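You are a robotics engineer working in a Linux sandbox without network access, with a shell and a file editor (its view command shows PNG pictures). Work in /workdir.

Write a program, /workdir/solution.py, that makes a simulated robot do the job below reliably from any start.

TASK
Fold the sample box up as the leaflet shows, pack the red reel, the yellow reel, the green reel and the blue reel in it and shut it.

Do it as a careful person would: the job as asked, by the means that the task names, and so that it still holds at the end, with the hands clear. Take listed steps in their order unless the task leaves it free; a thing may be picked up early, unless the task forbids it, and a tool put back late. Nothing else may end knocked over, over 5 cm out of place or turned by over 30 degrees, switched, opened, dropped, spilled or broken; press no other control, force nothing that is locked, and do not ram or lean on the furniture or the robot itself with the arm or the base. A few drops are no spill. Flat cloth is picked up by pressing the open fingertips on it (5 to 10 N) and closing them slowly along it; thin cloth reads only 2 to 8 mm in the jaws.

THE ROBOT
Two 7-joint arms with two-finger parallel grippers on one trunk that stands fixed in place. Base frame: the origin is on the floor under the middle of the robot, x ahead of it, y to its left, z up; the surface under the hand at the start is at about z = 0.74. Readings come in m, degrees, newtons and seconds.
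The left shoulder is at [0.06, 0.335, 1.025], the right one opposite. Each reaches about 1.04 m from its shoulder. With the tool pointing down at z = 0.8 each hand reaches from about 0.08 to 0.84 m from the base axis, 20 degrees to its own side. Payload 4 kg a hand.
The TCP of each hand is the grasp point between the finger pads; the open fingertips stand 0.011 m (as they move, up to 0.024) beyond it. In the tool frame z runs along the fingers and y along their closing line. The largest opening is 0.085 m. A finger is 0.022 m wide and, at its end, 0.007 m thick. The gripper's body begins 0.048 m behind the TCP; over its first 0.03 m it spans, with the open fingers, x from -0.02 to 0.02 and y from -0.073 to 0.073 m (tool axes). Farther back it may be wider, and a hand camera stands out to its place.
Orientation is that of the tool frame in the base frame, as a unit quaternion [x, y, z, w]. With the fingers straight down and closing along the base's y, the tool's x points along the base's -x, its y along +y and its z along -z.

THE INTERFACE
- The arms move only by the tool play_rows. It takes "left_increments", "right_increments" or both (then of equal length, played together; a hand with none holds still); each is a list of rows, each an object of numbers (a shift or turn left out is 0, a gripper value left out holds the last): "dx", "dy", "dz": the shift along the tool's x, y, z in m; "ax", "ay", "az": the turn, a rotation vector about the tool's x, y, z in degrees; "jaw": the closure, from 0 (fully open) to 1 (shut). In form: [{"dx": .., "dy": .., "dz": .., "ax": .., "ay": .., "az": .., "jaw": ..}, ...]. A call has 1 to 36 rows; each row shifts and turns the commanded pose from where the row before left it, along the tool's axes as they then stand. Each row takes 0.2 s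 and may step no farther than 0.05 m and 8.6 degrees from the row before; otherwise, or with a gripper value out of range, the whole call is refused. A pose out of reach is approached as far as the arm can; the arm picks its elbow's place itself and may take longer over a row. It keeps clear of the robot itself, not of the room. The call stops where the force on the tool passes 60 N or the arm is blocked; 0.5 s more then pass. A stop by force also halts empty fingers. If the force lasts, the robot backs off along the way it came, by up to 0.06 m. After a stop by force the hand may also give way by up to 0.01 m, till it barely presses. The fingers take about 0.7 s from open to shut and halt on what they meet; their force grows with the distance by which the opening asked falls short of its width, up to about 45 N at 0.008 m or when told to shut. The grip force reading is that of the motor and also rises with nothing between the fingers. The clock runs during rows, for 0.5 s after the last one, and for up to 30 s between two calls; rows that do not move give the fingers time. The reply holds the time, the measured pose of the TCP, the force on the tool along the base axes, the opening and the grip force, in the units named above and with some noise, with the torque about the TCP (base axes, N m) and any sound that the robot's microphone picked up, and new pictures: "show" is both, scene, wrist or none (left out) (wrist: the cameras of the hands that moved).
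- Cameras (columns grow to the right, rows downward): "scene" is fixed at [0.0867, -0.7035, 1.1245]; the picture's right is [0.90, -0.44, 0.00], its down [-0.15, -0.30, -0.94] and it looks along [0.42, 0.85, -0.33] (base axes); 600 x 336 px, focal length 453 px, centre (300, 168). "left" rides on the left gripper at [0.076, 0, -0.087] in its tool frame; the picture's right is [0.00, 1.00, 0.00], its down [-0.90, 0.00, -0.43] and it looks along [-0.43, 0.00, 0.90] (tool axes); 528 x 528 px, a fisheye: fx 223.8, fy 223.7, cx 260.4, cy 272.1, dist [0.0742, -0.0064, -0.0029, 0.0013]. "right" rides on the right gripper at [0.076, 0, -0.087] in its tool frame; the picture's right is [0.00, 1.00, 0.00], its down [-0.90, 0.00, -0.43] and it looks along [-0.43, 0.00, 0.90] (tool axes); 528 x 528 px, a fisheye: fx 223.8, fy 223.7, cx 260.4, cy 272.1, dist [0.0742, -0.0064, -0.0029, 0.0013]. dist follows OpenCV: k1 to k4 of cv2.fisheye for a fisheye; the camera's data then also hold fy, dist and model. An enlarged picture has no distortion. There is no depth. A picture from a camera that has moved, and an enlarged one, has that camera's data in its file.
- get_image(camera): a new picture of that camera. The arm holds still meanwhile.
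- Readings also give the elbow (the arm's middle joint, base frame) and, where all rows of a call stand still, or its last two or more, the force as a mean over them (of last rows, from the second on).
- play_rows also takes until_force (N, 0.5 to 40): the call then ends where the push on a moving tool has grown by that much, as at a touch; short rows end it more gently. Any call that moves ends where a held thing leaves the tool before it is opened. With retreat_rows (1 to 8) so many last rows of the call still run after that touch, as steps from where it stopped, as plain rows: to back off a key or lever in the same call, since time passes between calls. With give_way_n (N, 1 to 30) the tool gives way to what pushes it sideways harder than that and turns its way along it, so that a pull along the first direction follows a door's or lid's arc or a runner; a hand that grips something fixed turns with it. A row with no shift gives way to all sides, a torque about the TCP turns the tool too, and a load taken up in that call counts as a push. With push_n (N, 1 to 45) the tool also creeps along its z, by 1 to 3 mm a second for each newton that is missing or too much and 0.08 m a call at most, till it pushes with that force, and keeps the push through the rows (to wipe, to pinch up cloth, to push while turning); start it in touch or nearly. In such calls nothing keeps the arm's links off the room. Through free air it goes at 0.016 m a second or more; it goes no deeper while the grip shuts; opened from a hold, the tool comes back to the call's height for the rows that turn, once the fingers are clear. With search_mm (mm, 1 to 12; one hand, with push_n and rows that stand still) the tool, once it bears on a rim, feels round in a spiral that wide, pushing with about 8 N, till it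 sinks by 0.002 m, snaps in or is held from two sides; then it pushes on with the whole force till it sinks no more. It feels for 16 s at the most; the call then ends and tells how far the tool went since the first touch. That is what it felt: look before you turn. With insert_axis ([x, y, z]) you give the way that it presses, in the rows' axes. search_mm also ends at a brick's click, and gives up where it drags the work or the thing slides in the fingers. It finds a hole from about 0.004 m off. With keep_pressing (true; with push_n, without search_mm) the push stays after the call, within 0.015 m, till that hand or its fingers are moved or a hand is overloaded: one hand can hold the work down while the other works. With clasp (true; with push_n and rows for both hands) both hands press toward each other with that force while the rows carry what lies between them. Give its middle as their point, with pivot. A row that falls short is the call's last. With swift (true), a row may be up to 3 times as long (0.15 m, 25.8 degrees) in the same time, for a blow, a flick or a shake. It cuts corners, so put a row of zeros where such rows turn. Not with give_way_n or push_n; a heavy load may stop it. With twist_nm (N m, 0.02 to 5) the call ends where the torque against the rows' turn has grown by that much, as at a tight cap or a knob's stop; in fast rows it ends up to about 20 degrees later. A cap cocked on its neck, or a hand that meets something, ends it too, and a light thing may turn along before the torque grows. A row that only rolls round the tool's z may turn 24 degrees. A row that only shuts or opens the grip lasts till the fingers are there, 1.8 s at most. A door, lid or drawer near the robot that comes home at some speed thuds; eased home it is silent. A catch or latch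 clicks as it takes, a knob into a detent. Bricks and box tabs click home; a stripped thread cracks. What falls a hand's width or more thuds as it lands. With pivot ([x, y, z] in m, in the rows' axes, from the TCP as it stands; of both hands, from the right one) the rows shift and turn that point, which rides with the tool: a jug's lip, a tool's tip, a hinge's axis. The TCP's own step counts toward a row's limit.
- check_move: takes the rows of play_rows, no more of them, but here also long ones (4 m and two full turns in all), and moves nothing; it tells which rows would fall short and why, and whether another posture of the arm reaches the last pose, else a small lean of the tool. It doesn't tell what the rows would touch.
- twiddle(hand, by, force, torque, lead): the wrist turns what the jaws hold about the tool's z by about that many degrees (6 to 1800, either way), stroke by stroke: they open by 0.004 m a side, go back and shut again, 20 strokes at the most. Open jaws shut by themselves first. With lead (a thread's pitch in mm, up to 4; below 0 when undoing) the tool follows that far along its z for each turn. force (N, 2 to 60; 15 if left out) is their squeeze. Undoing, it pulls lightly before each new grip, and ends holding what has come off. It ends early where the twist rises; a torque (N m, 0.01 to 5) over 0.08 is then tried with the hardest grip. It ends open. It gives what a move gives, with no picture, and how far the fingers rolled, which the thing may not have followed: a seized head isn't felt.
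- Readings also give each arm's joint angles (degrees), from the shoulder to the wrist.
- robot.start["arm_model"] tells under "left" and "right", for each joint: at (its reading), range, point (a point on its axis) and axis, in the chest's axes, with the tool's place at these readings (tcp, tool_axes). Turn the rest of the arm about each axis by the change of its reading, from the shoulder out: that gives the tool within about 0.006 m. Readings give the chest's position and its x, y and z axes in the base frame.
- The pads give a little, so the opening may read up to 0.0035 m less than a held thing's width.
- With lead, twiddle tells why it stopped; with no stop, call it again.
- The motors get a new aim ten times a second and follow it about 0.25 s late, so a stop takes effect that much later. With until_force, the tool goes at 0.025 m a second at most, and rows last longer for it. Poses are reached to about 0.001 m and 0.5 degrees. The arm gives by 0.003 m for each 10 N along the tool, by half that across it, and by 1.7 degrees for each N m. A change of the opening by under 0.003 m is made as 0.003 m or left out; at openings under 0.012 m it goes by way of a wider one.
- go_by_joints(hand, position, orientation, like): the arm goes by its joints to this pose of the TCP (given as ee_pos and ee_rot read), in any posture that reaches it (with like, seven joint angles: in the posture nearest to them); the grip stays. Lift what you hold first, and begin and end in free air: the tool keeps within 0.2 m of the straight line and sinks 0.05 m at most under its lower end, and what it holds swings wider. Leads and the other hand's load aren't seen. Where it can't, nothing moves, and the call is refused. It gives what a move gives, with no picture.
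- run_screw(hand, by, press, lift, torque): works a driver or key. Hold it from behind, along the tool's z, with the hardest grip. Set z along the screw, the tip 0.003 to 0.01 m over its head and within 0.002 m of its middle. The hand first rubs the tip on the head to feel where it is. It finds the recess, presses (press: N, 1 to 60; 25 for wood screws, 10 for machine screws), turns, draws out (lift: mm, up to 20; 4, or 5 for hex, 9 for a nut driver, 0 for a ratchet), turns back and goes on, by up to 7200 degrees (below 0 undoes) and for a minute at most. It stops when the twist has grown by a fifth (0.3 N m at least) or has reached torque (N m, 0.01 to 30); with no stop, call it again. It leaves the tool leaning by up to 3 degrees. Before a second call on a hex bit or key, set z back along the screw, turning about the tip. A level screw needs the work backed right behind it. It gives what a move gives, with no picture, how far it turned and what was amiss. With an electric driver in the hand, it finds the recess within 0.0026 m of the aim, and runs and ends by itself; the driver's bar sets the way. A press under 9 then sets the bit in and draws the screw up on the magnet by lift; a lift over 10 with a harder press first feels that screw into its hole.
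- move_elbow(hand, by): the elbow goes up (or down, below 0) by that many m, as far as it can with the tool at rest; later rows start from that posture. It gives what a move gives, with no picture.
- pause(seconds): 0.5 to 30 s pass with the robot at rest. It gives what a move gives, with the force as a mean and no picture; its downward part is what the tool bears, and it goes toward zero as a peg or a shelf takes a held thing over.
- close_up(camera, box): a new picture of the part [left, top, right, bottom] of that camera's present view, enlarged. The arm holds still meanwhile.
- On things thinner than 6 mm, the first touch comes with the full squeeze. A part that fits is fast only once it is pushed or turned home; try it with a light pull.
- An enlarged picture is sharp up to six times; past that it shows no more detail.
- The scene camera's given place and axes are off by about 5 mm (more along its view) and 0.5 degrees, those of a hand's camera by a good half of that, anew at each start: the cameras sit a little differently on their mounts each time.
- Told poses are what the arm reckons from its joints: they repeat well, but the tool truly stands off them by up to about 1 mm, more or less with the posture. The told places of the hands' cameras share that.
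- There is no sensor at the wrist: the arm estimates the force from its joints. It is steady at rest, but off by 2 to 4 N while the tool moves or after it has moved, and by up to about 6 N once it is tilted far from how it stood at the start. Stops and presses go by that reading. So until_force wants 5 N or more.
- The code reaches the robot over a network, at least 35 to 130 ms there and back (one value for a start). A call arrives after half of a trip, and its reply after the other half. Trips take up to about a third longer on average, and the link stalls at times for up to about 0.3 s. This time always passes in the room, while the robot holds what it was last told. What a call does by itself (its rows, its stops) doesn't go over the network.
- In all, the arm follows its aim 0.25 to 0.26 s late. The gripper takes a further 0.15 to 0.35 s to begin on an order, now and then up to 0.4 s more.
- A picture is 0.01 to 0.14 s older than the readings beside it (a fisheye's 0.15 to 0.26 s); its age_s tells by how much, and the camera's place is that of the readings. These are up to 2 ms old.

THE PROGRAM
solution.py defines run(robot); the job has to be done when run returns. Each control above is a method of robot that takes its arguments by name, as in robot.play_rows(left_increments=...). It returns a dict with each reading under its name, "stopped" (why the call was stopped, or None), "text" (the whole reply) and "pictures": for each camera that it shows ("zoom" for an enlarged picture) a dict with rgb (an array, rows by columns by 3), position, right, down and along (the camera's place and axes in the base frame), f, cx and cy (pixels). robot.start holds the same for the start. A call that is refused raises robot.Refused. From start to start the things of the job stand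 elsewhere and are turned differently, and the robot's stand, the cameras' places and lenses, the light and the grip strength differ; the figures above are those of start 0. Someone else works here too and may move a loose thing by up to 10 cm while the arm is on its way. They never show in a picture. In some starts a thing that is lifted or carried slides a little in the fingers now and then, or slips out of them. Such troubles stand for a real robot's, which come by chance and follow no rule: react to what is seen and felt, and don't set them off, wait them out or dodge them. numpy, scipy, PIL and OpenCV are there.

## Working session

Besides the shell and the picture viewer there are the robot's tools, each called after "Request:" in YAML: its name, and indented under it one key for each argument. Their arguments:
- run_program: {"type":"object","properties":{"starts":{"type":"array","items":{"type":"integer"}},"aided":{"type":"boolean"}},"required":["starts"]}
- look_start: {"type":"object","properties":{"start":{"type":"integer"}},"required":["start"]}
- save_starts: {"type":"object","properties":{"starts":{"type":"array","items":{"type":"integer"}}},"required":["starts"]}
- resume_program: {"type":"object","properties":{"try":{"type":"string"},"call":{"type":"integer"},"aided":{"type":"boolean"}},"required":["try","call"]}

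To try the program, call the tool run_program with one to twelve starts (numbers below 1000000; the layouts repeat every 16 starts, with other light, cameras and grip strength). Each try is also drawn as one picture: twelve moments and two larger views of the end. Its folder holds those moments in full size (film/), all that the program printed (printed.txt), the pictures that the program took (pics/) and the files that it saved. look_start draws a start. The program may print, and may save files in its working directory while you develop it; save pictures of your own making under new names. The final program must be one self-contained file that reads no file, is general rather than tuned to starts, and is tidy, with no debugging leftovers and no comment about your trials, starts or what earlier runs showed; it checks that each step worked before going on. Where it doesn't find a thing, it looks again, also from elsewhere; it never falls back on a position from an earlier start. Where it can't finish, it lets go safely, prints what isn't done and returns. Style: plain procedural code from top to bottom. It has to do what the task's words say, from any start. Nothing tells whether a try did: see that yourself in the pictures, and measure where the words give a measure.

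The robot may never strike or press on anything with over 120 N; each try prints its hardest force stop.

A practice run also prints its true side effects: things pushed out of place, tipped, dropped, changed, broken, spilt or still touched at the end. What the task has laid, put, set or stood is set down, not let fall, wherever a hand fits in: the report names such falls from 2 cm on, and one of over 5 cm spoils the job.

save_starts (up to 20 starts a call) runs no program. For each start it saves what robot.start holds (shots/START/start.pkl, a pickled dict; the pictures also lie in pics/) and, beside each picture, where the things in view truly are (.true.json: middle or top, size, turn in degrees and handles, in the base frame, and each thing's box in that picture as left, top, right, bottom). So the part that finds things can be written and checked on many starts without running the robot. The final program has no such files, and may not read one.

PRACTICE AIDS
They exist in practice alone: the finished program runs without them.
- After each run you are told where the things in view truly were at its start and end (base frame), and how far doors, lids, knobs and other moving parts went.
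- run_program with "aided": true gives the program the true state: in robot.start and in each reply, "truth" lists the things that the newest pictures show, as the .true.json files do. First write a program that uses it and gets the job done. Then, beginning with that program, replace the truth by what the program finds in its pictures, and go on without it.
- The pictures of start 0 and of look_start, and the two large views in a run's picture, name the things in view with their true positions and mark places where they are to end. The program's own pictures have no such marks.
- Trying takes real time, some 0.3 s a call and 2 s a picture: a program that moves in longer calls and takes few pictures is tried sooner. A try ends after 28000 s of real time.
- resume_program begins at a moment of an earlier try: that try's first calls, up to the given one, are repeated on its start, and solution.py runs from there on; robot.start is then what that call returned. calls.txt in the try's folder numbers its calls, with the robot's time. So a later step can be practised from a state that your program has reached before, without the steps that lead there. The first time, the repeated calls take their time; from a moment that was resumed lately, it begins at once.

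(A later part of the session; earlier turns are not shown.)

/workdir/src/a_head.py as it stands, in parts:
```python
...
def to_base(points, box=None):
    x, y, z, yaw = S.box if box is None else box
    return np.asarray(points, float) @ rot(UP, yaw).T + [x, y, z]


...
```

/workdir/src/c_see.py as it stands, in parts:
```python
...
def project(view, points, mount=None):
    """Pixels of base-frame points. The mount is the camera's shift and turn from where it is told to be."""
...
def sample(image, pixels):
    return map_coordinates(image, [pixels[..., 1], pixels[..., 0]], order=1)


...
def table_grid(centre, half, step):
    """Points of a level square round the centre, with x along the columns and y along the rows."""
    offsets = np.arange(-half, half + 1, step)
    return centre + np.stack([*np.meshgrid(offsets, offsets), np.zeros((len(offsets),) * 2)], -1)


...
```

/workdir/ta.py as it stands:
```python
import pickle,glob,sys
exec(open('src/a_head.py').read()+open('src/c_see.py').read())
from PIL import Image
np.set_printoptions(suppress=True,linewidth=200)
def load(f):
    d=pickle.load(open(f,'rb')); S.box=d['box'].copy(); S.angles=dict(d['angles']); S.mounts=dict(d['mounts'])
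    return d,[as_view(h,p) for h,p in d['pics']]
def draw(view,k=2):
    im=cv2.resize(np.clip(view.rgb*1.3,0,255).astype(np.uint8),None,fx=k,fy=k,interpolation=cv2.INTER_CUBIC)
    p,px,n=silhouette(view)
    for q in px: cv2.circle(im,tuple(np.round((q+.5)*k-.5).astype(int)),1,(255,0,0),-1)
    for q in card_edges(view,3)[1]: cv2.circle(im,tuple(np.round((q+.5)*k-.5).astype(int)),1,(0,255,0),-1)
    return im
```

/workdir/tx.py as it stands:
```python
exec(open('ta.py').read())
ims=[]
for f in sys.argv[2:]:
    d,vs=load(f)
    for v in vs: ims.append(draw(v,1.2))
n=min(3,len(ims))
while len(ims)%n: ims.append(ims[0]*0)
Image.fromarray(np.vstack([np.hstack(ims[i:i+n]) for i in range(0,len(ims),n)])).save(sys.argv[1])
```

Request:
run_program:
  starts: [28,18,19,20,25,27]
  aided: true

```text
start 28: the program ran to its end; ended at 605 s after 267 calls; force stops 0; side effects: none; picture: runs/063_start28/film.png
truly, at the start (base frame, m): sample box middle [0.612, 0.008, 0.741], turned -9.0 degrees; red reel middle [0.818, 0.15, 0.751], turned 110.0 degrees; sample box inside top [0.612, 0.009, 0.743], turned -9.0 degrees; yellow reel middle [0.853, 0.01, 0.751], turned 96.0 degrees; green reel middle [0.812, -0.179, 0.751], turned 160.0 degrees; blue reel middle [0.806, -0.075, 0.751], turned -112.0 degrees; alcohol bottle middle [0.575, -0.295, 0.783], turned -90.0 degrees; grease pot middle [0.51, -0.329, 0.763], turned -90.0 degrees; needle case middle [0.575, -0.365, 0.775], turned -90.0 degrees; sample box left back ear middle [0.521, 0.139, 0.741], turned to 0.0 degrees (shut 90.0, open 0.0); nozzle tube middle [0.51, -0.401, 0.77], turned -90.0 degrees; sample box left side middle [0.503, 0.025, 0.741], turned to 0.0 degrees (shut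 90.0, open 0.0); sample box left lid wing middle [0.548, 0.25, 0.741], turned to 0.0 degrees (shut 90.0, open 0.0); sample box inner wall middle [0.586, -0.16, 0.741], turned to 0.0 degrees (shut 90.0, open 0.0); oil dropper middle [0.575, -0.43, 0.779], turned -90.0 degrees; sample box wall top middle [0.59, -0.134, 0.741], turned to -0.0 degrees (shut 90.0, open 0.0)
truly, at the end (base frame, m): sample box middle [0.562, -0.071, 0.742], turned -19.0 degrees; red reel middle [0.818, 0.15, 0.751], turned 110.0 degrees; sample box inside top [0.563, -0.069, 0.743], turned -19.0 degrees; yellow reel middle [0.853, 0.01, 0.751], turned 96.0 degrees; green reel middle [0.812, -0.179, 0.751], turned 160.0 degrees; blue reel middle [0.806, -0.075, 0.751], turned -112.0 degrees; sample box left lid wing middle [0.547, 0.177, 0.756], turned to 49.7 degrees (shut 90.0, open 0.0); sample box right lid wing middle [0.712, 0.12, 0.76], turned to 95.5 degrees (shut 90.0, open 0.0); sample box lid middle [0.635, 0.143, 0.741], turned to 0.0 degrees (shut 90.0, open 0.0); sample box left back ear middle [0.535, 0.034, 0.766], turned to 85.5 degrees (shut 90.0, open 0.0); sample box right back ear middle [0.647, -0.004, 0.765], turned to 84.7 degrees (shut 90.0, open 0.0); sample box back wall middle [0.599, 0.039, 0.742], turned to -0.0 degrees (shut 90.0, open 0.0); sample box lid flap middle [0.669, 0.244, 0.742], turned to 0.2 degrees (shut 90.0, open 0.0); sample box left side middle [0.48, -0.043, 0.766], turned to 89.8 degrees (shut 90.0, open 0.0); sample box right side middle [0.643, -0.099, 0.766], turned to 91.5 degrees (shut 90.0, open 0.0); sample box wall top middle [0.534, -0.155, 0.79], turned to 89.3 degrees (shut 90.0, open 0.0)
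truly, parts that move: sample box left back ear turns from 90 (shut) to 0 (open) degrees: 0 at the start, -33.1 to 144.9 on the way, 85.5 at the end; sample box left side turns from 90 (shut) to 0 (open) degrees: 0 at the start, -0.3 to 147.9 on the way, 89.8 at the end; sample box left lid wing turns from 90 (shut) to 0 (open) degrees: 0 at the start, 0 to 97.8 on the way, 49.7 at the end; sample box inner wall turns from 90 (shut) to 0 (open) degrees: 0 at the start, 0 to 109 on the way, 89.9 at the end; sample box wall top turns from 90 (shut) to 0 (open) degrees: -0 at the start, -0 to 98.5 on the way, 89.3 at the end; sample box lid turns from 90 (shut) to 0 (open) degrees: 0 at the start, -0.2 to 0.2 on the way, 0 at the end; sample box front wall turns from 90 (shut) to 0 (open) degrees: -0 at the start, -0 to 90.6 on the way, 89.4 at the end; sample box right lid wing turns from 90 (shut) to 0 (open) degrees: 0 at the start, 0 to 160.2 on the way, 95.5 at the end
the arm keeps its posture: it found no way there; nothing moved
setback: a hand fell short of its aim
the arm keeps its posture: it found no way there; nothing moved
setback: a hand fell short of its aim
a hand fell short of its aim
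a hand fell short of its aim
a hand fell short of its aim
a hand fell short of its aim
Stopped: the box was lost from sight. Not done: fold the lid's wings and flap; raise the back wall; pack the reels; shut the lid
a hand fell short of its aim

start 18: the program ran to its end; ended at 908 s after 375 calls; force stops 0; side effects: none; picture: runs/063_start18/film.png
truly, at the start (base frame, m): sample box middle [0.358, 0.0, 0.741], turned -4.0 degrees; red reel middle [0.584, 0.208, 0.751], turned 168.0 degrees; sample box inside top [0.358, 0.002, 0.743], turned -4.0 degrees; yellow reel middle [0.64, 0.115, 0.751], turned 159.0 degrees; green reel middle [0.606, -0.054, 0.751], turned -44.0 degrees; blue reel middle [0.558, -0.195, 0.751], turned -69.0 degrees; sample box right lid wing middle [0.474, 0.222, 0.741], turned to 0.0 degrees (shut 90.0, open 0.0); sample box lid middle [0.374, 0.226, 0.741], turned to 0.0 degrees (shut 90.0, open 0.0); sample box inner wall middle [0.346, -0.17, 0.741], turned to 0.0 degrees (shut 90.0, open 0.0); sample box right front ear middle [0.46, -0.125, 0.741], turned to -0.0 degrees (shut 90.0, open 0.0); sample box wall top middle [0.348, -0.143, 0.741], turned to -0.0 degrees (shut 90.0, open 0.0); sample box lid flap middle [0.381, 0.332, 0.741], turned to 0.0 degrees (shut 90.0, open 0.0); sample box right back ear middle [0.476, 0.107, 0.741], turned to 0.0 degrees (shut 90.0, open 0.0); alcohol bottle middle [0.325, -0.345, 0.783], turned -90.0 degrees; sample box front wall middle [0.35, -0.115, 0.741], turned to -0.0 degrees (shut 90.0, open 0.0); sample box back wall middle [0.366, 0.116, 0.741], turned to -0.0 degrees (shut 90.0, open 0.0)
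truly, at the end (base frame, m): sample box middle [0.357, 0.002, 0.741], turned -4.0 degrees; sample box inside top [0.357, 0.004, 0.743], turned -4.0 degrees; sample box left lid wing middle [0.277, 0.012, 0.77], turned to 95.6 degrees (shut 90.0, open 0.0); sample box lid middle [0.358, 0.009, 0.789], turned to 93.2 degrees (shut 90.0, open 0.0); sample box left side middle [0.271, 0.009, 0.766], turned to 90.8 degrees (shut 90.0, open 0.0); sample box back wall middle [0.364, 0.095, 0.766], turned to 87.4 degrees (shut 90.0, open 0.0); sample box wall top middle [0.35, -0.086, 0.789], turned to 91.1 degrees (shut 90.0, open 0.0); alcohol bottle middle [0.325, -0.345, 0.783], turned -90.0 degrees; sample box front wall middle [0.35, -0.089, 0.766], turned to 89.4 degrees (shut 90.0, open 0.0); sample box inner wall middle [0.351, -0.082, 0.766], turned to 88.0 degrees (shut 90.0, open 0.0); sample box lid flap middle [0.351, -0.078, 0.768], turned to 86.5 degrees (shut 90.0, open 0.0); sample box right lid wing middle [0.437, 0.0, 0.77], turned to 96.1 degrees (shut 90.0, open 0.0); sample box right side middle [0.443, -0.004, 0.766], turned to 90.8 degrees (shut 90.0, open 0.0); needle case middle [0.325, -0.415, 0.775], turned -90.0 degrees; grease pot middle [0.26, -0.379, 0.763], turned -90.0 degrees; teal caddy middle [0.495, -0.415, 0.753], turned -90.0 degrees
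truly, parts that move: sample box right lid wing turns from 90 (shut) to 0 (open) degrees: 0 at the start, 0 to 161.2 on the way, 96.1 at the end; sample box lid turns from 90 (shut) to 0 (open) degrees: 0 at the start, -1.8 to 93.2 on the way, 93.2 at the end; sample box inner wall turns from 90 (shut) to 0 (open) degrees: 0 at the start, 0 to 108.4 on the way, 88 at the end; sample box right front ear turns from 90 (shut) to 0 (open) degrees: -0 at the start, -65.2 to 146.9 on the way, 89.6 at the end; sample box wall top turns from 90 (shut) to 0 (open) degrees: -0 at the start, -0 to 98.9 on the way, 91.1 at the end; sample box lid flap turns from 90 (shut) to 0 (open) degrees: 0 at the start, 0 to 124.7 on the way, 86.5 at the end; sample box right back ear turns from 90 (shut) to 0 (open) degrees: 0 at the start, -65.2 to 145.3 on the way, 89.5 at the end; sample box front wall turns from 90 (shut) to 0 (open) degrees: -0 at the start, -0.1 to 90.6 on the way, 89.4 at the end
The box is folded, packed and shut.

start 19: the program ran to its end; ended at 1861 s after 743 calls; force stops 0; side effects: none; picture: runs/063_start19/film.png
truly, at the start (base frame, m): sample box middle [0.434, 0.024, 0.741], turned 11.0 degrees; red reel middle [0.67, 0.212, 0.751], turned 172.0 degrees; sample box inside top [0.434, 0.026, 0.743], turned 11.0 degrees; yellow reel middle [0.678, 0.049, 0.751], turned -103.0 degrees; green reel middle [0.711, -0.079, 0.751], turned 58.0 degrees; blue reel middle [0.728, -0.227, 0.751], turned 155.0 degrees; sample box right lid wing middle [0.491, 0.269, 0.741], turned to 0.0 degrees (shut 90.0, open 0.0); sample box right back ear middle [0.521, 0.158, 0.741], turned to 0.0 degrees (shut 90.0, open 0.0); sample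 box inner wall middle [0.466, -0.143, 0.741], turned to 0.0 degrees (shut 90.0, open 0.0); sample box wall top middle [0.461, -0.116, 0.741], turned to -0.0 degrees (shut 90.0, open 0.0); sample box lid middle [0.392, 0.247, 0.741], turned to 0.0 degrees (shut 90.0, open 0.0); sample box back wall middle [0.413, 0.138, 0.741], turned to -0.0 degrees (shut 90.0, open 0.0); sample box front wall middle [0.456, -0.089, 0.741], turned to -0.0 degrees (shut 90.0, open 0.0); sample box right front ear middle [0.565, -0.07, 0.741], turned to -0.0 degrees (shut 90.0, open 0.0); alcohol bottle middle [0.425, -0.345, 0.783], turned -90.0 degrees; sample box right side middle [0.543, 0.045, 0.741], turned to 0.0 degrees (shut 90.0, open 0.0)
truly, at the end (base frame, m): sample box middle [0.512, 0.087, 0.741], turned 25.0 degrees; red reel middle [0.529, 0.132, 0.754], turned -111.0 degrees; sample box inside top [0.512, 0.088, 0.743], turned 25.0 degrees; yellow reel middle [0.447, 0.091, 0.754], turned 89.0 degrees; green reel middle [0.554, 0.065, 0.754], turned 14.0 degrees; blue reel middle [0.494, 0.038, 0.754], turned 33.0 degrees; sample box left lid wing middle [0.353, 0.235, 0.826], turned to 93.7 degrees (shut 90.0, open 0.0); sample box lid flap middle [0.393, 0.339, 0.87], turned to 73.8 degrees (shut 90.0, open 0.0); sample box lid middle [0.423, 0.275, 0.808], turned to -2.1 degrees (shut 90.0, open 0.0); sample box wall top middle [0.55, 0.007, 0.79], turned to 90.3 degrees (shut 90.0, open 0.0); sample box right lid wing middle [0.499, 0.304, 0.826], turned to 95.2 degrees (shut 90.0, open 0.0); sample box front wall middle [0.552, 0.004, 0.766], turned to 89.4 degrees (shut 90.0, open 0.0); sample box inner wall middle [0.549, 0.01, 0.766], turned to 88.8 degrees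 (shut 90.0, open 0.0); sample box left back ear middle [0.421, 0.142, 0.765], turned to 87.5 degrees (shut 90.0, open 0.0); sample box left side middle [0.435, 0.05, 0.766], turned to 91.5 degrees (shut 90.0, open 0.0); sample box back wall middle [0.464, 0.188, 0.754], turned to 31.2 degrees (shut 90.0, open 0.0)
truly, parts that move: sample box right lid wing turns from 90 (shut) to 0 (open) degrees: 0 at the start, 0 to 159.9 on the way, 95.2 at the end; sample box right back ear turns from 90 (shut) to 0 (open) degrees: 0 at the start, -68.3 to 146.1 on the way, 86.7 at the end; sample box inner wall turns from 90 (shut) to 0 (open) degrees: 0 at the start, 0 to 109.2 on the way, 88.8 at the end; sample box wall top turns from 90 (shut) to 0 (open) degrees: -0 at the start, -0 to 98.8 on the way, 90.3 at the end; sample box lid turns from 90 (shut) to 0 (open) degrees: 0 at the start, -2.1 to 10.1 on the way, -2.1 at the end; sample box back wall turns from 90 (shut) to 0 (open) degrees: -0 at the start, -0.2 to 83.8 on the way, 31.2 at the end; sample box front wall turns from 90 (shut) to 0 (open) degrees: -0 at the start, -0 to 90.6 on the way, 89.4 at the end; sample box right front ear turns from 90 (shut) to 0 (open) degrees: -0 at the start, -68.4 to 147.3 on the way, 89.6 at the end
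setback: the reel is not in the fingers
setback: the reel is not in the fingers
setback: the yellow reel is not where it was
setback: the yellow reel is not where it was
setback: the yellow reel is not where it was
setback: the yellow reel is not where it was
setback: the reel is not in the fingers
setback: the reel is not in the fingers
setback: the reel is not in the fingers
setback: the yellow reel is not where it was
Stopped: the yellow reel was not found. Not done: pack the reels; shut the lid

start 20: the program ran to its end; ended at 961 s after 391 calls; force stops 0; side effects: none; picture: runs/063_start20/film.png
truly, at the start (base frame, m): sample box middle [0.389, -0.105, 0.741], turned 13.0 degrees; red reel middle [0.565, 0.143, 0.751], turned -115.0 degrees; sample box inside top [0.389, -0.104, 0.743], turned 13.0 degrees; yellow reel middle [0.671, 0.136, 0.751], turned 32.0 degrees; green reel middle [0.614, 0.029, 0.751], turned -52.0 degrees; blue reel middle [0.622, -0.132, 0.751], turned -41.0 degrees; sample box right front ear middle [0.523, -0.196, 0.741], turned to -0.0 degrees (shut 90.0, open 0.0); sample box front wall middle [0.415, -0.218, 0.741], turned to -0.0 degrees (shut 90.0, open 0.0); sample box wall top middle [0.421, -0.245, 0.741], turned to -0.0 degrees (shut 90.0, open 0.0); sample box inner wall middle [0.427, -0.271, 0.741], turned to 0.0 degrees (shut 90.0, open 0.0); sample box right side middle [0.497, -0.081, 0.741], turned to 0.0 degrees (shut 90.0, open 0.0); alcohol bottle middle [0.375, -0.395, 0.783], turned -90.0 degrees; sample box left front ear middle [0.307, -0.244, 0.741], turned to -0.0 degrees (shut 90.0, open 0.0); sample box right lid wing middle [0.437, 0.141, 0.741], turned to 0.0 degrees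 (shut 90.0, open 0.0); sample box left side middle [0.281, -0.13, 0.741], turned to 0.0 degrees (shut 90.0, open 0.0); sample box right back ear middle [0.472, 0.031, 0.741], turned to 0.0 degrees (shut 90.0, open 0.0)
truly, at the end (base frame, m): sample box middle [0.39, -0.105, 0.741], turned 12.0 degrees; sample box inside top [0.39, -0.104, 0.743], turned 12.0 degrees; sample box left lid wing middle [0.311, -0.118, 0.768], turned to 95.8 degrees (shut 90.0, open 0.0); sample box lid middle [0.388, -0.098, 0.787], turned to 94.4 degrees (shut 90.0, open 0.0); sample box left side middle [0.306, -0.123, 0.766], turned to 90.5 degrees (shut 90.0, open 0.0); sample box back wall middle [0.37, -0.015, 0.766], turned to 87.5 degrees (shut 90.0, open 0.0); sample box wall top middle [0.409, -0.192, 0.79], turned to 90.4 degrees (shut 90.0, open 0.0); alcohol bottle middle [0.375, -0.395, 0.783], turned -90.0 degrees; sample box front wall middle [0.409, -0.195, 0.766], turned to 89.4 degrees (shut 90.0, open 0.0); sample box inner wall middle [0.408, -0.188, 0.766], turned to 88.8 degrees (shut 90.0, open 0.0); sample box lid flap middle [0.407, -0.184, 0.764], turned to 85.3 degrees (shut 90.0, open 0.0); sample box right lid wing middle [0.467, -0.084, 0.768], turned to 95.9 degrees (shut 90.0, open 0.0); sample box right side middle [0.474, -0.087, 0.766], turned to 90.9 degrees (shut 90.0, open 0.0); needle case middle [0.375, -0.465, 0.775], turned -90.0 degrees; teal caddy middle [0.545, -0.465, 0.753], turned -90.0 degrees; grease pot middle [0.31, -0.429, 0.763], turned -90.0 degrees
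truly, parts that move: sample box right front ear turns from 90 (shut) to 0 (open) degrees: -0 at the start, -68.3 to 146.5 on the way, 89.6 at the end; sample box front wall turns from 90 (shut) to 0 (open) degrees: -0 at the start, -0.1 to 90.5 on the way, 89.4 at the end; sample box wall top turns from 90 (shut) to 0 (open) degrees: -0 at the start, -0 to 98.7 on the way, 90.4 at the end; sample box inner wall turns from 90 (shut) to 0 (open) degrees: 0 at the start, 0 to 109.2 on the way, 88.8 at the end; sample box right side turns from 90 (shut) to 0 (open) degrees: 0 at the start, 0 to 157.6 on the way, 90.9 at the end; sample box left front ear turns from 90 (shut) to 0 (open) degrees: -0 at the start, -56.1 to 147 on the way, 89.6 at the end; sample box right lid wing turns from 90 (shut) to 0 (open) degrees: 0 at the start, 0 to 162.2 on the way, 95.9 at the end; sample box left side turns from 90 (shut) to 0 (open) degrees: 0 at the start, 0 to 153.9 on the way, 90.5 at the end
The box is folded, packed and shut.

start 25: the program ran to its end; ended at 169 s after 58 calls; force stops 0; side effects: none; picture: runs/063_start25/film.png
truly, at the start (base frame, m): sample box middle [0.435, -0.053, 0.741], turned 30.0 degrees; red reel middle [0.658, 0.192, 0.751], turned -110.0 degrees; sample box inside top [0.434, -0.052, 0.743], turned 30.0 degrees; yellow reel middle [0.7, 0.026, 0.751], turned -130.0 degrees; green reel middle [0.721, -0.059, 0.751], turned -78.0 degrees; blue reel middle [0.715, -0.171, 0.751], turned -72.0 degrees; sample box wall top middle [0.507, -0.177, 0.741], turned to -0.0 degrees (shut 90.0, open 0.0); sample box inner wall middle [0.521, -0.2, 0.741], turned to -0.0 degrees (shut 90.0, open 0.0); sample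 box front wall middle [0.494, -0.153, 0.741], turned to -0.0 degrees (shut 90.0, open 0.0); sample box left front ear middle [0.399, -0.211, 0.741], turned to -0.0 degrees (shut 90.0, open 0.0); sample box right front ear middle [0.59, -0.099, 0.741], turned to -0.0 degrees (shut 90.0, open 0.0); alcohol bottle middle [0.425, -0.345, 0.783], turned -90.0 degrees; sample box right back ear middle [0.473, 0.102, 0.741], turned to 0.0 degrees (shut 90.0, open 0.0); sample box right lid wing middle [0.406, 0.195, 0.741], turned to 0.0 degrees (shut 90.0, open 0.0); sample box left side middle [0.34, -0.109, 0.741], turned to 0.0 degrees (shut 90.0, open 0.0); sample box right side middle [0.531, 0.002, 0.741], turned to 0.0 degrees (shut 90.0, open 0.0)
truly, at the end (base frame, m): sample box middle [0.435, -0.053, 0.741], turned 30.0 degrees; red reel middle [0.658, 0.192, 0.751], turned -110.0 degrees; sample box inside top [0.434, -0.052, 0.743], turned 30.0 degrees; yellow reel middle [0.7, 0.026, 0.751], turned -130.0 degrees; green reel middle [0.721, -0.059, 0.751], turned -78.0 degrees; blue reel middle [0.715, -0.171, 0.751], turned -72.0 degrees; sample box lid middle [0.321, 0.142, 0.741], turned to 0.0 degrees (shut 90.0, open 0.0); sample box front wall middle [0.494, -0.153, 0.741], turned to -0.0 degrees (shut 90.0, open 0.0); sample box wall top middle [0.507, -0.177, 0.741], turned to -0.0 degrees (shut 90.0, open 0.0); sample box right lid wing middle [0.406, 0.195, 0.741], turned to 0.0 degrees (shut 90.0, open 0.0); sample box right front ear middle [0.59, -0.099, 0.741], turned to -0.0 degrees (shut 90.0, open 0.0); sample box back wall middle [0.377, 0.046, 0.741], turned to -0.0 degrees (shut 90.0, open 0.0); sample box inner wall middle [0.521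, -0.2, 0.741], turned to -0.0 degrees (shut 90.0, open 0.0); sample box right back ear middle [0.473, 0.102, 0.741], turned to 0.0 degrees (shut 90.0, open 0.0); sample box right side middle [0.531, 0.002, 0.741], turned to 0.0 degrees (shut 90.0, open 0.0); sample box left lid wing middle [0.233, 0.094, 0.741], turned to 0.0 degrees (shut 90.0, open 0.0)
truly, parts that move: sample box wall top turns from 90 (shut) to 0 (open) degrees: -0 at the start, -0 to -0 on the way, -0 at the end; sample box inner wall turns from 90 (shut) to 0 (open) degrees: -0 at the start, -0 to -0 on the way, -0 at the end; sample box front wall turns from 90 (shut) to 0 (open) degrees: -0 at the start, -0 to -0 on the way, -0 at the end; sample box left front ear turns from 90 (shut) to 0 (open) degrees: -0 at the start, -0 to -0 on the way, -0 at the end; sample box right front ear turns from 90 (shut) to 0 (open) degrees: -0 at the start, -0 to -0 on the way, -0 at the end; sample box right back ear turns from 90 (shut) to 0 (open) degrees: 0 at the start, 0 to 0 on the way, 0 at the end; sample box right lid wing turns from 90 (shut) to 0 (open) degrees: 0 at the start, 0 to 0 on the way, 0 at the end; sample box left side turns from 90 (shut) to 0 (open) degrees: 0 at the start, 0 to 0 on the way, 0 at the end
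Stopped: a step kept failing. Not done: find the blank; fold the sides up; fold the ears in; lock the front wall; fold the lid's wings and flap; raise the back wall; pack the reels; shut the lid

start 27: the program ran to its end; ended at 825 s after 331 calls; force stops 0; side effects: none; picture: runs/063_start27/film.png
truly, at the start (base frame, m): sample box middle [0.427, -0.003, 0.741], turned -13.0 degrees; red reel middle [0.669, 0.228, 0.751], turned 28.0 degrees; sample box inside top [0.427, -0.002, 0.743], turned -13.0 degrees; yellow reel middle [0.731, 0.089, 0.751], turned 81.0 degrees; green reel middle [0.586, -0.145, 0.751], turned -167.0 degrees; blue reel middle [0.753, -0.197, 0.751], turned -29.0 degrees; sample box lid middle [0.48, 0.217, 0.741], turned to 0.0 degrees (shut 90.0, open 0.0); sample box right lid wing middle [0.578, 0.197, 0.741], turned to 0.0 degrees (shut 90.0, open 0.0); sample box lid flap middle [0.504, 0.32, 0.741], turned to 0.0 degrees (shut 90.0, open 0.0); sample box left lid wing middle [0.382, 0.243, 0.741], turned to 0.0 degrees (shut 90.0, open 0.0); sample box back wall middle [0.454, 0.109, 0.741], turned to -0.0 degrees (shut 90.0, open 0.0); sample box right back ear middle [0.561, 0.083, 0.741], turned to 0.0 degrees (shut 90.0, open 0.0); sample box left back ear middle [0.346, 0.134, 0.741], turned to 0.0 degrees (shut 90.0, open 0.0); alcohol bottle middle [0.425, -0.345, 0.783], turned -90.0 degrees; sample box inner wall middle [0.387, -0.169, 0.741], turned to 0.0 degrees (shut 90.0, open 0.0); sample box wall top middle [0.394, -0.142, 0.741], turned to -0.0 degrees (shut 90.0, open 0.0)
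truly, at the end (base frame, m): sample box middle [0.414, -0.059, 0.741], turned -14.0 degrees; red reel middle [0.646, 0.288, 0.751], turned 48.0 degrees; sample box inside top [0.415, -0.057, 0.743], turned -14.0 degrees; yellow reel middle [0.731, 0.089, 0.751], turned 81.0 degrees; green reel middle [0.586, -0.145, 0.751], turned -167.0 degrees; blue reel middle [0.753, -0.197, 0.751], turned -29.0 degrees; sample box left lid wing middle [0.386, 0.155, 0.828], turned to 95.2 degrees (shut 90.0, open 0.0); sample box lid flap middle [0.483, 0.209, 0.873], turned to 74.1 degrees (shut 90.0, open 0.0); sample box lid middle [0.465, 0.142, 0.811], turned to -1.1 degrees (shut 90.0, open 0.0); sample box wall top middle [0.393, -0.144, 0.79], turned to 90.5 degrees (shut 90.0, open 0.0); sample box right lid wing middle [0.541, 0.116, 0.828], turned to 96.2 degrees (shut 90.0, open 0.0); sample box front wall middle [0.392, -0.148, 0.766], turned to 89.4 degrees (shut 90.0, open 0.0); sample box inner wall middle [0.394, -0.141, 0.766], turned to 88.6 degrees (shut 90.0, open 0.0); sample box left back ear middle [0.379, 0.044, 0.766], turned to 85.2 degrees (shut 90.0, open 0.0); sample box left side middle [0.33, -0.037, 0.766], turned to 89.8 degrees (shut 90.0, open 0.0); sample box back wall middle [0.442, 0.05, 0.754], turned to 31.6 degrees (shut 90.0, open 0.0)
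truly, parts that move: sample box lid turns from 90 (shut) to 0 (open) degrees: 0 at the start, -1.6 to 9.8 on the way, -1.1 at the end; sample box right lid wing turns from 90 (shut) to 0 (open) degrees: 0 at the start, 0 to 161.1 on the way, 96.2 at the end; sample box lid flap turns from 90 (shut) to 0 (open) degrees: 0 at the start, 0 to 125.4 on the way, 74.1 at the end; sample box left lid wing turns from 90 (shut) to 0 (open) degrees: 0 at the start, 0 to 159.5 on the way, 95.2 at the end; sample box back wall turns from 90 (shut) to 0 (open) degrees: -0 at the start, -0.2 to 84.3 on the way, 31.6 at the end; sample box right back ear turns from 90 (shut) to 0 (open) degrees: 0 at the start, -36.5 to 145 on the way, 85.8 at the end; sample box left back ear turns from 90 (shut) to 0 (open) degrees: 0 at the start, -26.5 to 143.5 on the way, 85.2 at the end; sample box inner wall turns from 90 (shut) to 0 (open) degrees: 0 at the start, 0 to 109.6 on the way, 88.6 at the end
setback: the reel is not in the fingers
Stopped: the red reel was not found. Not done: pack the reels; shut the lid
```

```bash
cd /workdir; cat runs/063_start25/log.txt; sed -n '/== fold_lid_parts/,$p' runs/063_start28/log.txt | cut -c1-330; sed -n '/== pack_reels/,$p' runs/063_start27/log.txt | cut -c1-250
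```

```text
== survey t=0
survey fit 352/829 0.20 err(-0.4 -1.1 0.1)   box(435 -53 741 30)
   reels r(313 101)e(-3.7 -1.9) b(187 -242)e(3.2 1.2)
survey fit 357/832 0.17 err(-0.5 -0.9 0.1)  
   reels r(312 101)e(-4.0 -2.4) b(188 -242)e(3.6 2.1)
survey fit 368/834 0.17 err(-0.5 -1.0 0.1)  
   reels r(313 101)e(-3.6 -1.8) b(187 -242)e(3.0 1.4)
survey fit 357/825 0.17 err(-0.4 -1.0 0.1)  
   reels r(313 101)e(-2.8 -1.9) b(188 -243)e(4.3 0.9)
UNFINISHED a step kept failing
== fold_lid_parts t=434
look fit 101/128 0.47 err(0.4 0.0 -0.8)  
   REFUSED it found no way there; nothing moved
look fit 397/447 0.69 err(-0.2 1.0 -0.4)   box(528 -58 741 -11)
press R(-49.8 204.2 3.7) F(-2 -4 42) j6=60 sw=29
  bite L(133.2 204.0 0.6) F(8 2 -1) j6=80 sw=64
  bite L(132.5 205.4 2.0) F(19 -1 -1) j6=80 sw=65 FWG=2
  bite L(130.7 207.2 2.0) F(27 1 1) j6=78 sw=65
crack L(117.8 207.1 30.2) F(15 1 6) j6=80 sw=64 box(529 -56 742 -10) FWG=48
   reached 148 aimed 160
   reached 161 aimed 172
bend160 L(66.4 205.2 12.3) F(-1 0 7) j6=77 sw=63 FWG=158
 rel L(117.0 205.4 75.6) F(-0 -0 -1) j6=87 sw=65 FWG=96
   #t498 ['stopped in row 4 (right hand): the held thing left the tool; the commanded pose is now the measured one']
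look fit 447/499 0.69 err(-1.1 1.3 0.3)  
press L(51.0 205.0 3.4) F(-3 -1 40) j6=69 sw=30
  bite R(-132.1 204.8 0.3) F(-3 -1 3) j6=63 sw=33
  bite R(-132.2 204.8 0.4) F(-10 -5 7) j6=64 sw=33
  bite R(-132.1 204.8 0.5) F(-17 -8 11) j6=65 sw=33
crack R(-126.1 204.6 21.6) F(-20 -6 6) j6=68 sw=34 NWG=33
   #t526 ['right hand out of reach, approached as far as the arm can: row 14 (row 14: the arm would meet the other arm; short by 0.006 m and 0.0 degrees)']
SETBACK a hand fell short of its aim
   #t531 ['right hand out of reach, approached as far as the arm can: row 6 (row 6: the arm would meet the other arm; short by 0.007 m and 0.0 degrees)']
inspect fit 177/179 0.35 err(0.1 0.2 -0.7) FWG:94/96 NWG:47/50 FLAP:7/0  box(548 -64 741 -14) NWG=50
   REFUSED it found no way there; nothing moved
look fit 466/500 0.68 err(-1.3 -1.4 -0.7)  
press L(51.2 205.5 3.3) F(-2 0 41) j6=82 sw=52
   #t585 ['right hand out of reach, approached as far as the arm can: row 15 (row 15: the arm would meet the other arm; short by 0.004 m and 0.0 degrees)']
SETBACK a hand fell short of its aim
   #t590 ['right hand out of reach, approached as far as the arm can: row 5 (row 5: the arm would meet the other arm; short by 0.012 m and 0.0 degrees)']
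   #t594 ['right hand out of reach, approached as far as the arm can: row 5 (row 5: the arm would meet the other arm; short by 0.015 m and 0.0 degrees)']
   #t598 ['right hand out of reach, approached as far as the arm can: row 5 (row 5: the arm would meet the other arm; short by 0.025 m and 0.0 degrees)']
   #t601 ['right hand out of reach, approached as far as the arm can: row 5 (row 5: the arm would meet the other arm; short by 0.025 m and 0.0 degrees)']
UNFINISHED the box was lost from sight
   #t605 ['right hand out of reach, approached as far as the arm can: row 5 (row 5: the arm would meet the other arm; short by 0.025 m and 0.0 degrees)']
== pack_reels t=686
   reels r(177 340)e(0.9 -1.5) y(269 221)e(-1.1 -0.5) g(189 -42)e(0.0 -0.6)
   reels r(177 342)e(1.4 0.4) y(269 223)e(-0.6 1.4)
grip red lean0 L(177.2 341.2 0.4) F(-0 0 0) j6=63 sw=34 w40
SETBACK the reel is not in the fingers
   reels g(185 -42)e(-1.0 -0.1) b(360 -52)e(-1.5 -0.6)
   reels y(270 221)e(-0.2 -1.0) g(188 -42)e(-1.1 -0.9)
   reels y(268 220)e(-3.2 -1.7) g(186 -42)e(-2.8 -0.9) b(361 -51)e(-3.3 -1.4)
   reels y(272 222)e(1.7 0.3) g(189 -41)e(0.3 -0.2) b(362 -51)e(-1.7 -0.7)
   reels 
UNFINISHED the red reel was not found
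```

```bash
cd /workdir && sed -n '/== pack_reels/,$p' runs/063_start19/log.txt | cut -c1-200 | head -70
```

```text
== pack_reels t=683
   reels r(265 187)e(-2.2 0.6) y(245 23)e(-0.9 -1.8) g(255 -109)e(-0.9 -1.3) b(245 -255)e(-1.4 1.2)
   reels r(266 186)e(-1.0 -0.6)
grip red lean12 L(266.7 185.4 5.4) F(-0 -2 2) j6=43 sw=32 w54
carry L(176.1 10.4 35.4) F(0 -1 -1) j6=49 sw=30 w54
look fit 223/241 0.94 err(-0.7 -0.8 0.0)  
carry L(30.3 0.2 68.5) F(-0 -1 0) j6=54 sw=30 w54
carry L(0.2 0.2 39.4) F(0 -2 -0) j6=54 sw=31 w54
carry L(35.0 35.3 8.5) F(0 -1 -1) j6=54 sw=25 w54
   reels y(243 22)e(-0.9 -1.8) g(252 -109)e(-0.9 -1.3) b(242 -255)e(-1.4 1.2) r(32 35)e(-0.5 -0.3)
   reels y(245 23)e(0.7 -0.7) g(253 -107)e(-0.8 1.3)
grip yellow lean12 L(245.0 22.8 5.2) F(0 -1 -0) j6=49 sw=30 w54
carry L(174.5 10.4 35.1) F(0 -0 -0) j6=45 sw=27 w54
look fit 251/265 1.09 err(-1.5 -1.3 0.4)  
carry L(30.2 0.3 68.0) F(-0 -1 -1) j6=52 sw=26 w54
carry L(-0.2 0.2 39.4) F(2 -1 1) j6=51 sw=26 w54
carry L(-34.8 35.6 8.7) F(0 -2 0) j6=63 sw=35 w54
   reels g(257 -107)e(-0.9 -1.3) b(249 -253)e(-1.4 1.2) r(36 35)e(0.3 0.1) y(-36 34)e(0.8 0.6)
   reels g(259 -107)e(0.7 -1.0) b(250 -254)e(0.2 0.0)
grip green lean12 R(258.4 -106.9 5.7) F(1 1 2) j6=53 sw=35 w54
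carry R(174.5 -30.0 35.6) F(1 -1 -0) j6=48 sw=31 w54
look fit 323/328 0.47 err(0.0 -0.3 0.2)  
carry R(29.5 -0.8 67.4) F(1 -0 -0) j6=51 sw=29 w54
carry R(-0.6 -0.0 39.6) F(1 0 0) j6=51 sw=30 w54
carry R(35.0 -35.0 8.5) F(2 -0 -0) j6=48 sw=26 w54
   reels b(245 -253)e(-1.4 1.2) r(34 36)e(-0.2 -0.4) y(-38 35)e(0.3 0.1) g(35 -34)e(0.3 -0.4)
   reels b(246 -257)e(0.4 -1.8)
grip blue lean12 R(245.6 -256.9 4.8) F(1 1 1) j6=48 sw=28 w54
carry R(174.6 -30.4 34.2) F(2 0 0) j6=48 sw=24 w54
look fit 313/323 0.44 err(0.1 -0.1 0.1)  
carry R(29.6 0.8 67.7) F(0 -1 0) j6=49 sw=23 w54
carry R(-0.4 0.9 39.2) F(1 0 -0) j6=48 sw=24 w54
carry R(-35.3 -35.6 8.7) F(-0 -1 0) j6=76 sw=58 w54 box(435 -19 741 10)
   reels r(35 37)e(-0.1 1.2) y(-58 36)e(-0.6 0.7) g(36 -35)e(1.4 -0.3) b(-30 -36)e(-0.1 -1.3)
   reels r(34 36)e(-0.3 0.9) y(-58 35)e(0.7 0.4) g(36 -34)e(1.2 0.9) b(-28 -35)e(1.2 -0.1)
   reels r(33 35)e(-1.8 -0.2) b(-30 -37)e(-0.4 -1.7)
   reels r(33 36)e(-1.8 0.5) b(-30 -36)e(-0.3 -1.5)
   reels r(36 36)e(0.0 0.5) y(-57 34)e(-0.5 0.0) g(38 -34)e(1.5 0.5) b(-28 -36)e(0.0 -0.5)
   reels r(35 37)e(-0.6 1.7) y(-58 36)e(-1.1 1.2) g(36 -34)e(-0.6 0.2) b(-28 -36)e(-0.6 -0.8)
grip yellow lean0 L(-60.2 28.0 26.0) F(-11 -1 40) j6=49 sw=34 w53 box(452 -4 741 11)
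carry L(-57.5 36.0 34.1) F(1 2 2) j6=50 sw=35 w43 box(458 6 741 12)
SETBACK the reel is not in the fingers
   reels r(34 36)e(0.0 0.4) y(-57 34)e(0.5 -0.1) g(33 -36)e(0.0 -0.1) b(-32 -36)e(0.0 -0.1)
   reels r(34 35)e(-0.5 -0.7) b(-33 -37)e(-1.8 -1.3)
   reels r(34 35)e(-0.6 -0.4) b(-32 -36)e(-0.3 0.1)
   reels r(35 36)e(0.2 0.1) y(-58 34)e(-0.8 -0.4) g(35 -37)e(1.3 -0.7) b(-31 -37)e(0.2 -0.4)
   reels r(35 36)e(-0.5 -0.1) y(-58 35)e(-1.5 0.9) g(34 -35)e(-0.5 0.9) b(-31 -35)e(-0.5 0.9)
grip yellow lean0 L(-60.1 28.4 26.1) F(-10 -2 38) j6=48 sw=33 w55 box(469 16 741 14)
carry L(-57.5 36.0 33.3) F(1 -1 2) j6=50 sw=35 w43 box(474 26 741 15)
SETBACK the reel is not in the fingers
   reels r(34 34)e(0.1 0.3) y(-58 34)e(-0.4 0.3) g(32 -37)e(1.1 0.3) b(-33 -36)e(1.1 0.3)
   reels r(33 34)e(-1.7 -0.5) b(-35 -36)e(-0.7 -0.5)
   reels r(33 34)e(-1.5 -0.8) b(-35 -37)e(-0.5 -0.8)
   reels r(36 34)e(0.1 0.0) y(-57 33)e(-0.4 0.0) g(34 -37)e(1.1 0.0) b(-32 -37)e(1.1 0.0)
   reels r(34 35)e(-1.3 0.5) g(33 -36)e(-0.3 0.5) b(-33 -36)e(-0.3 0.5)
SETBACK the yellow reel is not where it was
   reels r(34 35)e(-0.3 0.4) y(-57 33)e(0.7 0.4) g(31 -37)e(0.7 0.4) b(-34 -36)e(0.7 0.4)
   reels r(33 34)e(-1.5 -0.6) b(-35 -37)e(-0.5 -0.6)
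   reels r(34 34)e(-0.7 -0.3) b(-34 -38)e(0.3 -1.8)
   reels r(36 34)e(0.2 0.3) y(-57 33)e(-0.3 0.3) g(32 -36)e(-0.3 0.3) b(-32 -37)e(1.2 0.3)
   reels r(36 35)e(0.0 1.0) g(32 -36)e(-0.5 1.0) b(-33 -35)e(-0.5 1.0)
SETBACK the yellow reel is not where it was
   reels r(34 34)e(-0.2 0.1) y(-58 33)e(-0.7 0.1) g(32 -37)e(0.8 0.1) b(-34 -37)e(0.8 0.1)
   reels r(33 35)e(-1.9 -0.2) b(-35 -37)e(-0.9 -1.3)
   reels r(35 35)e(-0.4 0.4) b(-34 -37)e(0.6 -1.1)
   reels r(35 36)e(-1.3 1.8) y(-57 33)e(-1.3 0.4) g(33 -40)e(0.2 -2.6) b(-32 -37)e(-0.3 0.3)
   reels r(35 35)e(-1.1 0.6) g(34 -37)e(-0.1 0.6) b(-32 -37)e(-0.1 0.6)
SETBACK the yellow reel is not where it was
   reels r(35 36)e(0.2 1.3) y(-58 33)e(-0.3 -0.2) g(31 -37)e(-0.3 -0.2) b(-33 -37)e(1.2 -0.2)
   reels r(33 34)e(-1.8 -1.5) b(-35 -37)e(-0.8 -1.5)
```

```bash
cd /workdir && ls runs/063_start27/*.pkl | sed 's/.*\///' | tail -16 | tr '\n' ' '; python - <<'E'
exec(open('ta.py').read())
d,vs=load('runs/063_start25/d001_survey.pkl'); ims=[draw(v,0.9) for v in vs]
for f in sorted(glob.glob('runs/063_start27/d*reels.pkl'))[-4:]:
    d,v2=load(f); ims.append(draw(v2[0],0.9))
Image.fromarray(np.vstack([np.hstack(ims[:4]),np.hstack(ims[4:])])).save('pics/a.png')
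d,vs=load('runs/063_start25/d001_survey.pkl')
for v in vs:
    c=project(v,to_base([[0,0,3],[0,200,3],[170,-60,0],[0,-230,0],[150,250,0]])); print(v.hand,np.round(sample(v.warmth,c),3),np.round(sample(v.light,c)))
E
```

```text
d019_look.pkl d020_inspect.pkl d021_reels.pkl d022_reel.pkl d023_inspect.pkl d024_reels.pkl d025_reels.pkl d026_reels.pkl d027_reels.pkl state_fold_back_wall.pkl state_fold_ears.pkl state_fold_front_wall.pkl state_fold_lid_parts.pkl state_fold_sides.pkl state_pack_reels.pkl state_survey.pkl left [ 0.156  0.156  0.006 -0.002  0.003] [126. 120. 110. 128. 116.]
right [ 0.051  0.048 -0.104 -0.113 -0.106] [129. 123. 112. 130. 115.]
left [ 0.156  0.154  0.006 -0.004  0.005] [140. 128. 120. 147. 119.]
right [ 0.049  0.049 -0.104 -0.108 -0.102] [126. 118. 114. 133. 112.]
```

View /workdir/pics/a.png

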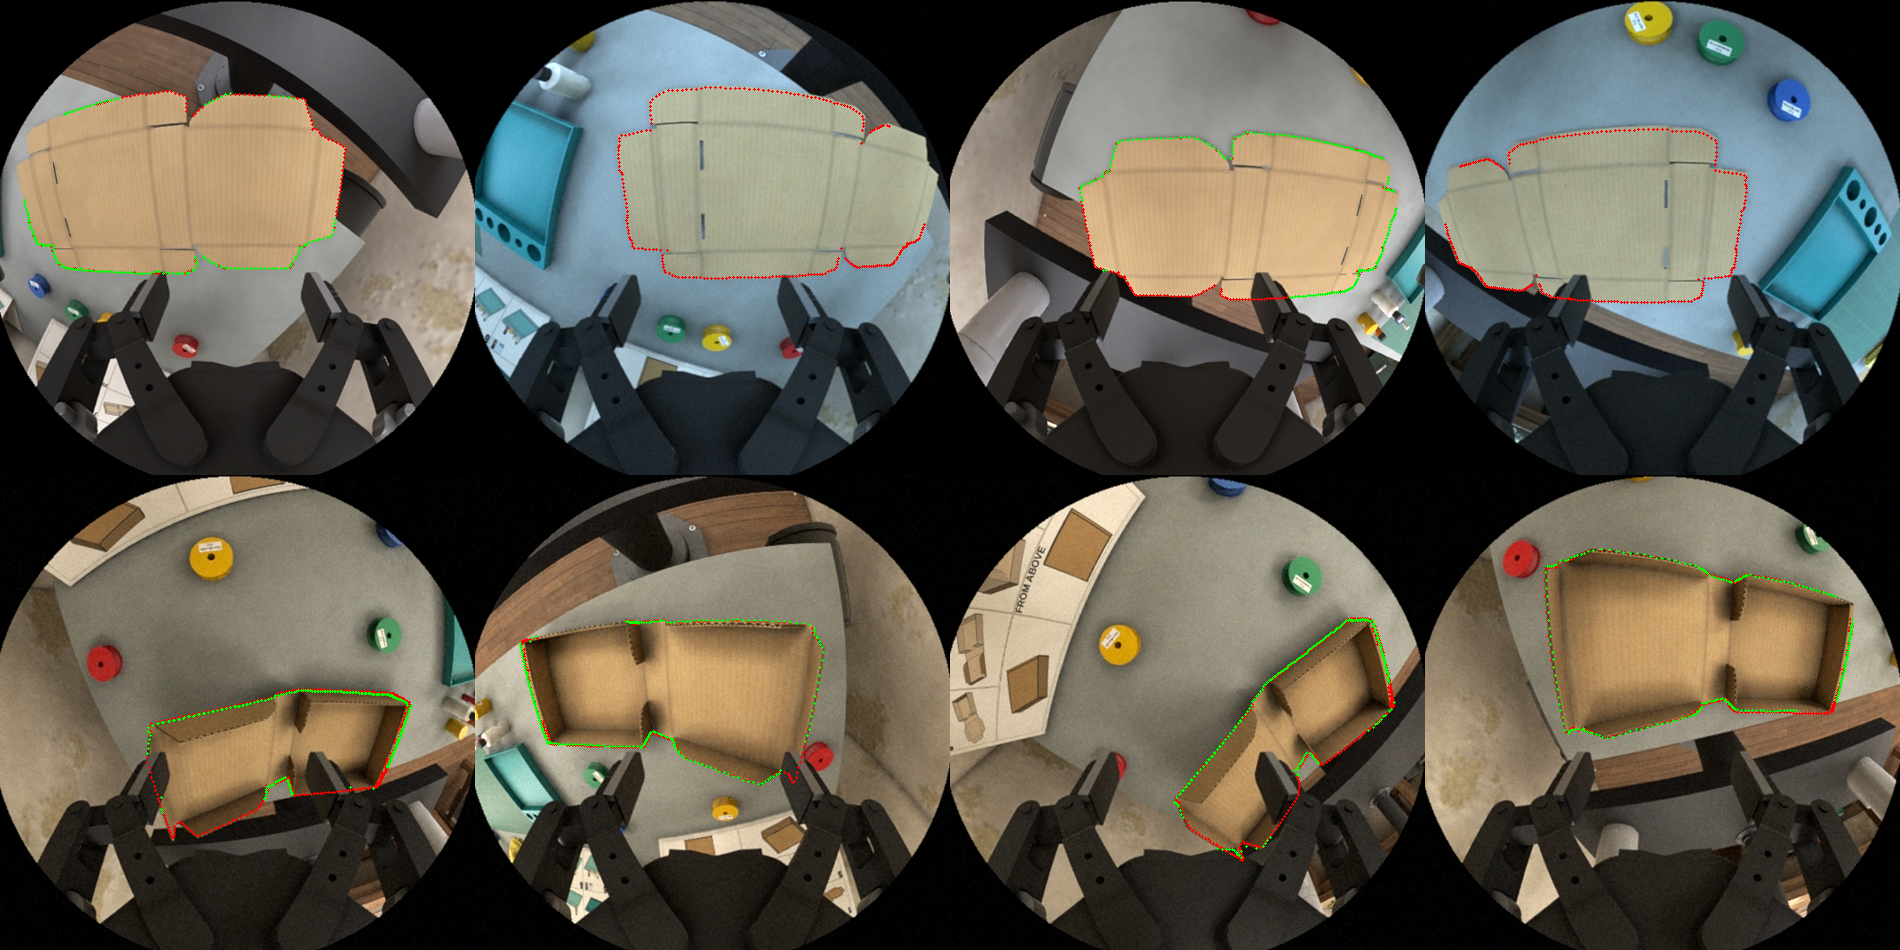

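```bash
cd /workdir && ls runs/063_start27/film; ls runs/063_start27/pics/*.png | tail -16; tail -42 runs/063_start27/calls.txt | head -22; python - <<'E'
exec(open('ta.py').read())
ims=[]
for f,k in (('d021_reels',0),('d022_reel',0),('d024_reels',0),('d027_reels',0)):
    d,vs=load('runs/063_start27/%s.pkl'%f); t=d['things']['red reel']; print(t)
    c=1000*np.array(t['centre']);c[2]+=11; px=project(vs[k],table_grid(c,60,0.3)).astype(np.float32)
    ims.append(np.clip(cv2.remap(vs[k].rgb,px[...,0],px[...,1],cv2.INTER_CUBIC)*1.5,0,255).astype(np.uint8))
Image.fromarray(np.hstack(ims)).save('pics/a.png')
E
```

```text
00_0s.png
01_41s.png
02_74s.png
03_112s.png
04_158s.png
05_201s.png
06_261s.png
07_332s.png
08_417s.png
09_549s.png
10_686s.png
11_825s.png
runs/063_start27/pics/309_right.png
runs/063_start27/pics/324_left.png
runs/063_start27/pics/329_left.png
runs/063_start27/pics/330_right.png
runs/063_start27/pics/336_left.png
runs/063_start27/pics/345_left.png
runs/063_start27/pics/346_right.png
runs/063_start27/pics/348_left.png
runs/063_start27/pics/354_left.png
runs/063_start27/pics/355_right.png
runs/063_start27/pics/360_left.png
runs/063_start27/pics/361_right.png
runs/063_start27/pics/367_left.png
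runs/063_start27/pics/368_right.png
runs/063_start27/pics/373_left.png
runs/063_start27/pics/374_right.png
290 720.5 s go_by_joints
291 721.9 s play_rows
292 723.6 s play_rows
293 723.7 s get_image
294 725.6 s play_rows
295 726.9 s play_rows
296 729.5 s play_rows
297 731.0 s play_rows
298 733.2 s play_rows
299 742.5 s go_by_joints
300 744.6 s go_by_joints
301 746.0 s play_rows
302 746.1 s get_image
303 746.2 s get_image
304 748.8 s play_rows
305 748.8 s get_image
306 751.4 s play_rows
307 760.4 s go_by_joints
308 770.4 s go_by_joints
309 771.9 s play_rows
310 772.0 s get_image
311 772.0 s get_image
{'name': 'red reel', 'centre': [0.669, 0.228, 0.751], 'size': [0.054, 0.054, 0.022], 'yaw': 28.0, 'tilt': 0, 'foot_top_z': [0.74, 0.762]}
{'name': 'red reel', 'centre': [0.669, 0.228, 0.751], 'size': [0.054, 0.054, 0.022], 'yaw': 28.0, 'tilt': 0, 'foot_top_z': [0.74, 0.762]}
{'name': 'red reel', 'centre': [0.646, 0.288, 0.751], 'size': [0.054, 0.054, 0.022], 'yaw': 48.0, 'tilt': 180, 'foot_top_z': [0.74, 0.762]}
{'name': 'red reel', 'centre': [0.646, 0.288, 0.751], 'size': [0.054, 0.054, 0.022], 'yaw': 48.0, 'tilt': 180, 'foot_top_z': [0.74, 0.762]}
```

View /workdir/pics/a.png

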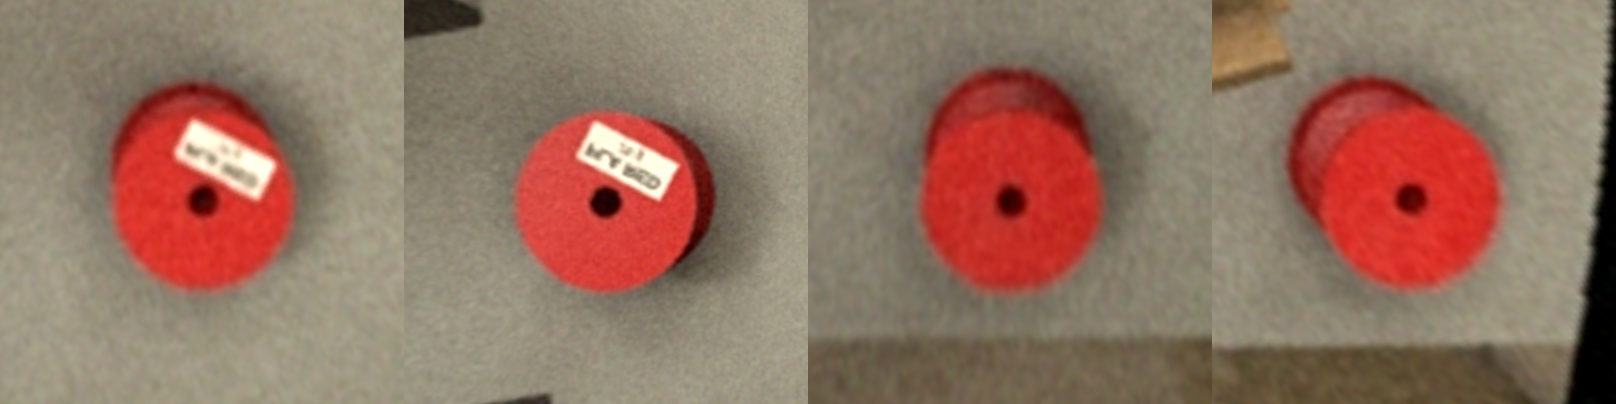

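```bash
cd /workdir && cat > solution.py <<'E'
import numpy as np
def run(robot):
    def tr(r):
        t=[(x['centre'],x['yaw'],x['tilt']) for x in r.get('truth',[]) if x['name']=='red reel']
        print(r['t'],r['left_ee_pos'],r['left_force'],r['left_gripper_width'],t,r['stopped'])
    tr(robot.get_image(camera='left'))
    robot.pause(seconds=1)
    tr(robot.get_image(camera='left'))
    for i in range(7):
        tr(robot.play_rows(left_increments=[{'dz':0.0105}],show='wrist'))
E
```

```text
(no output)
```

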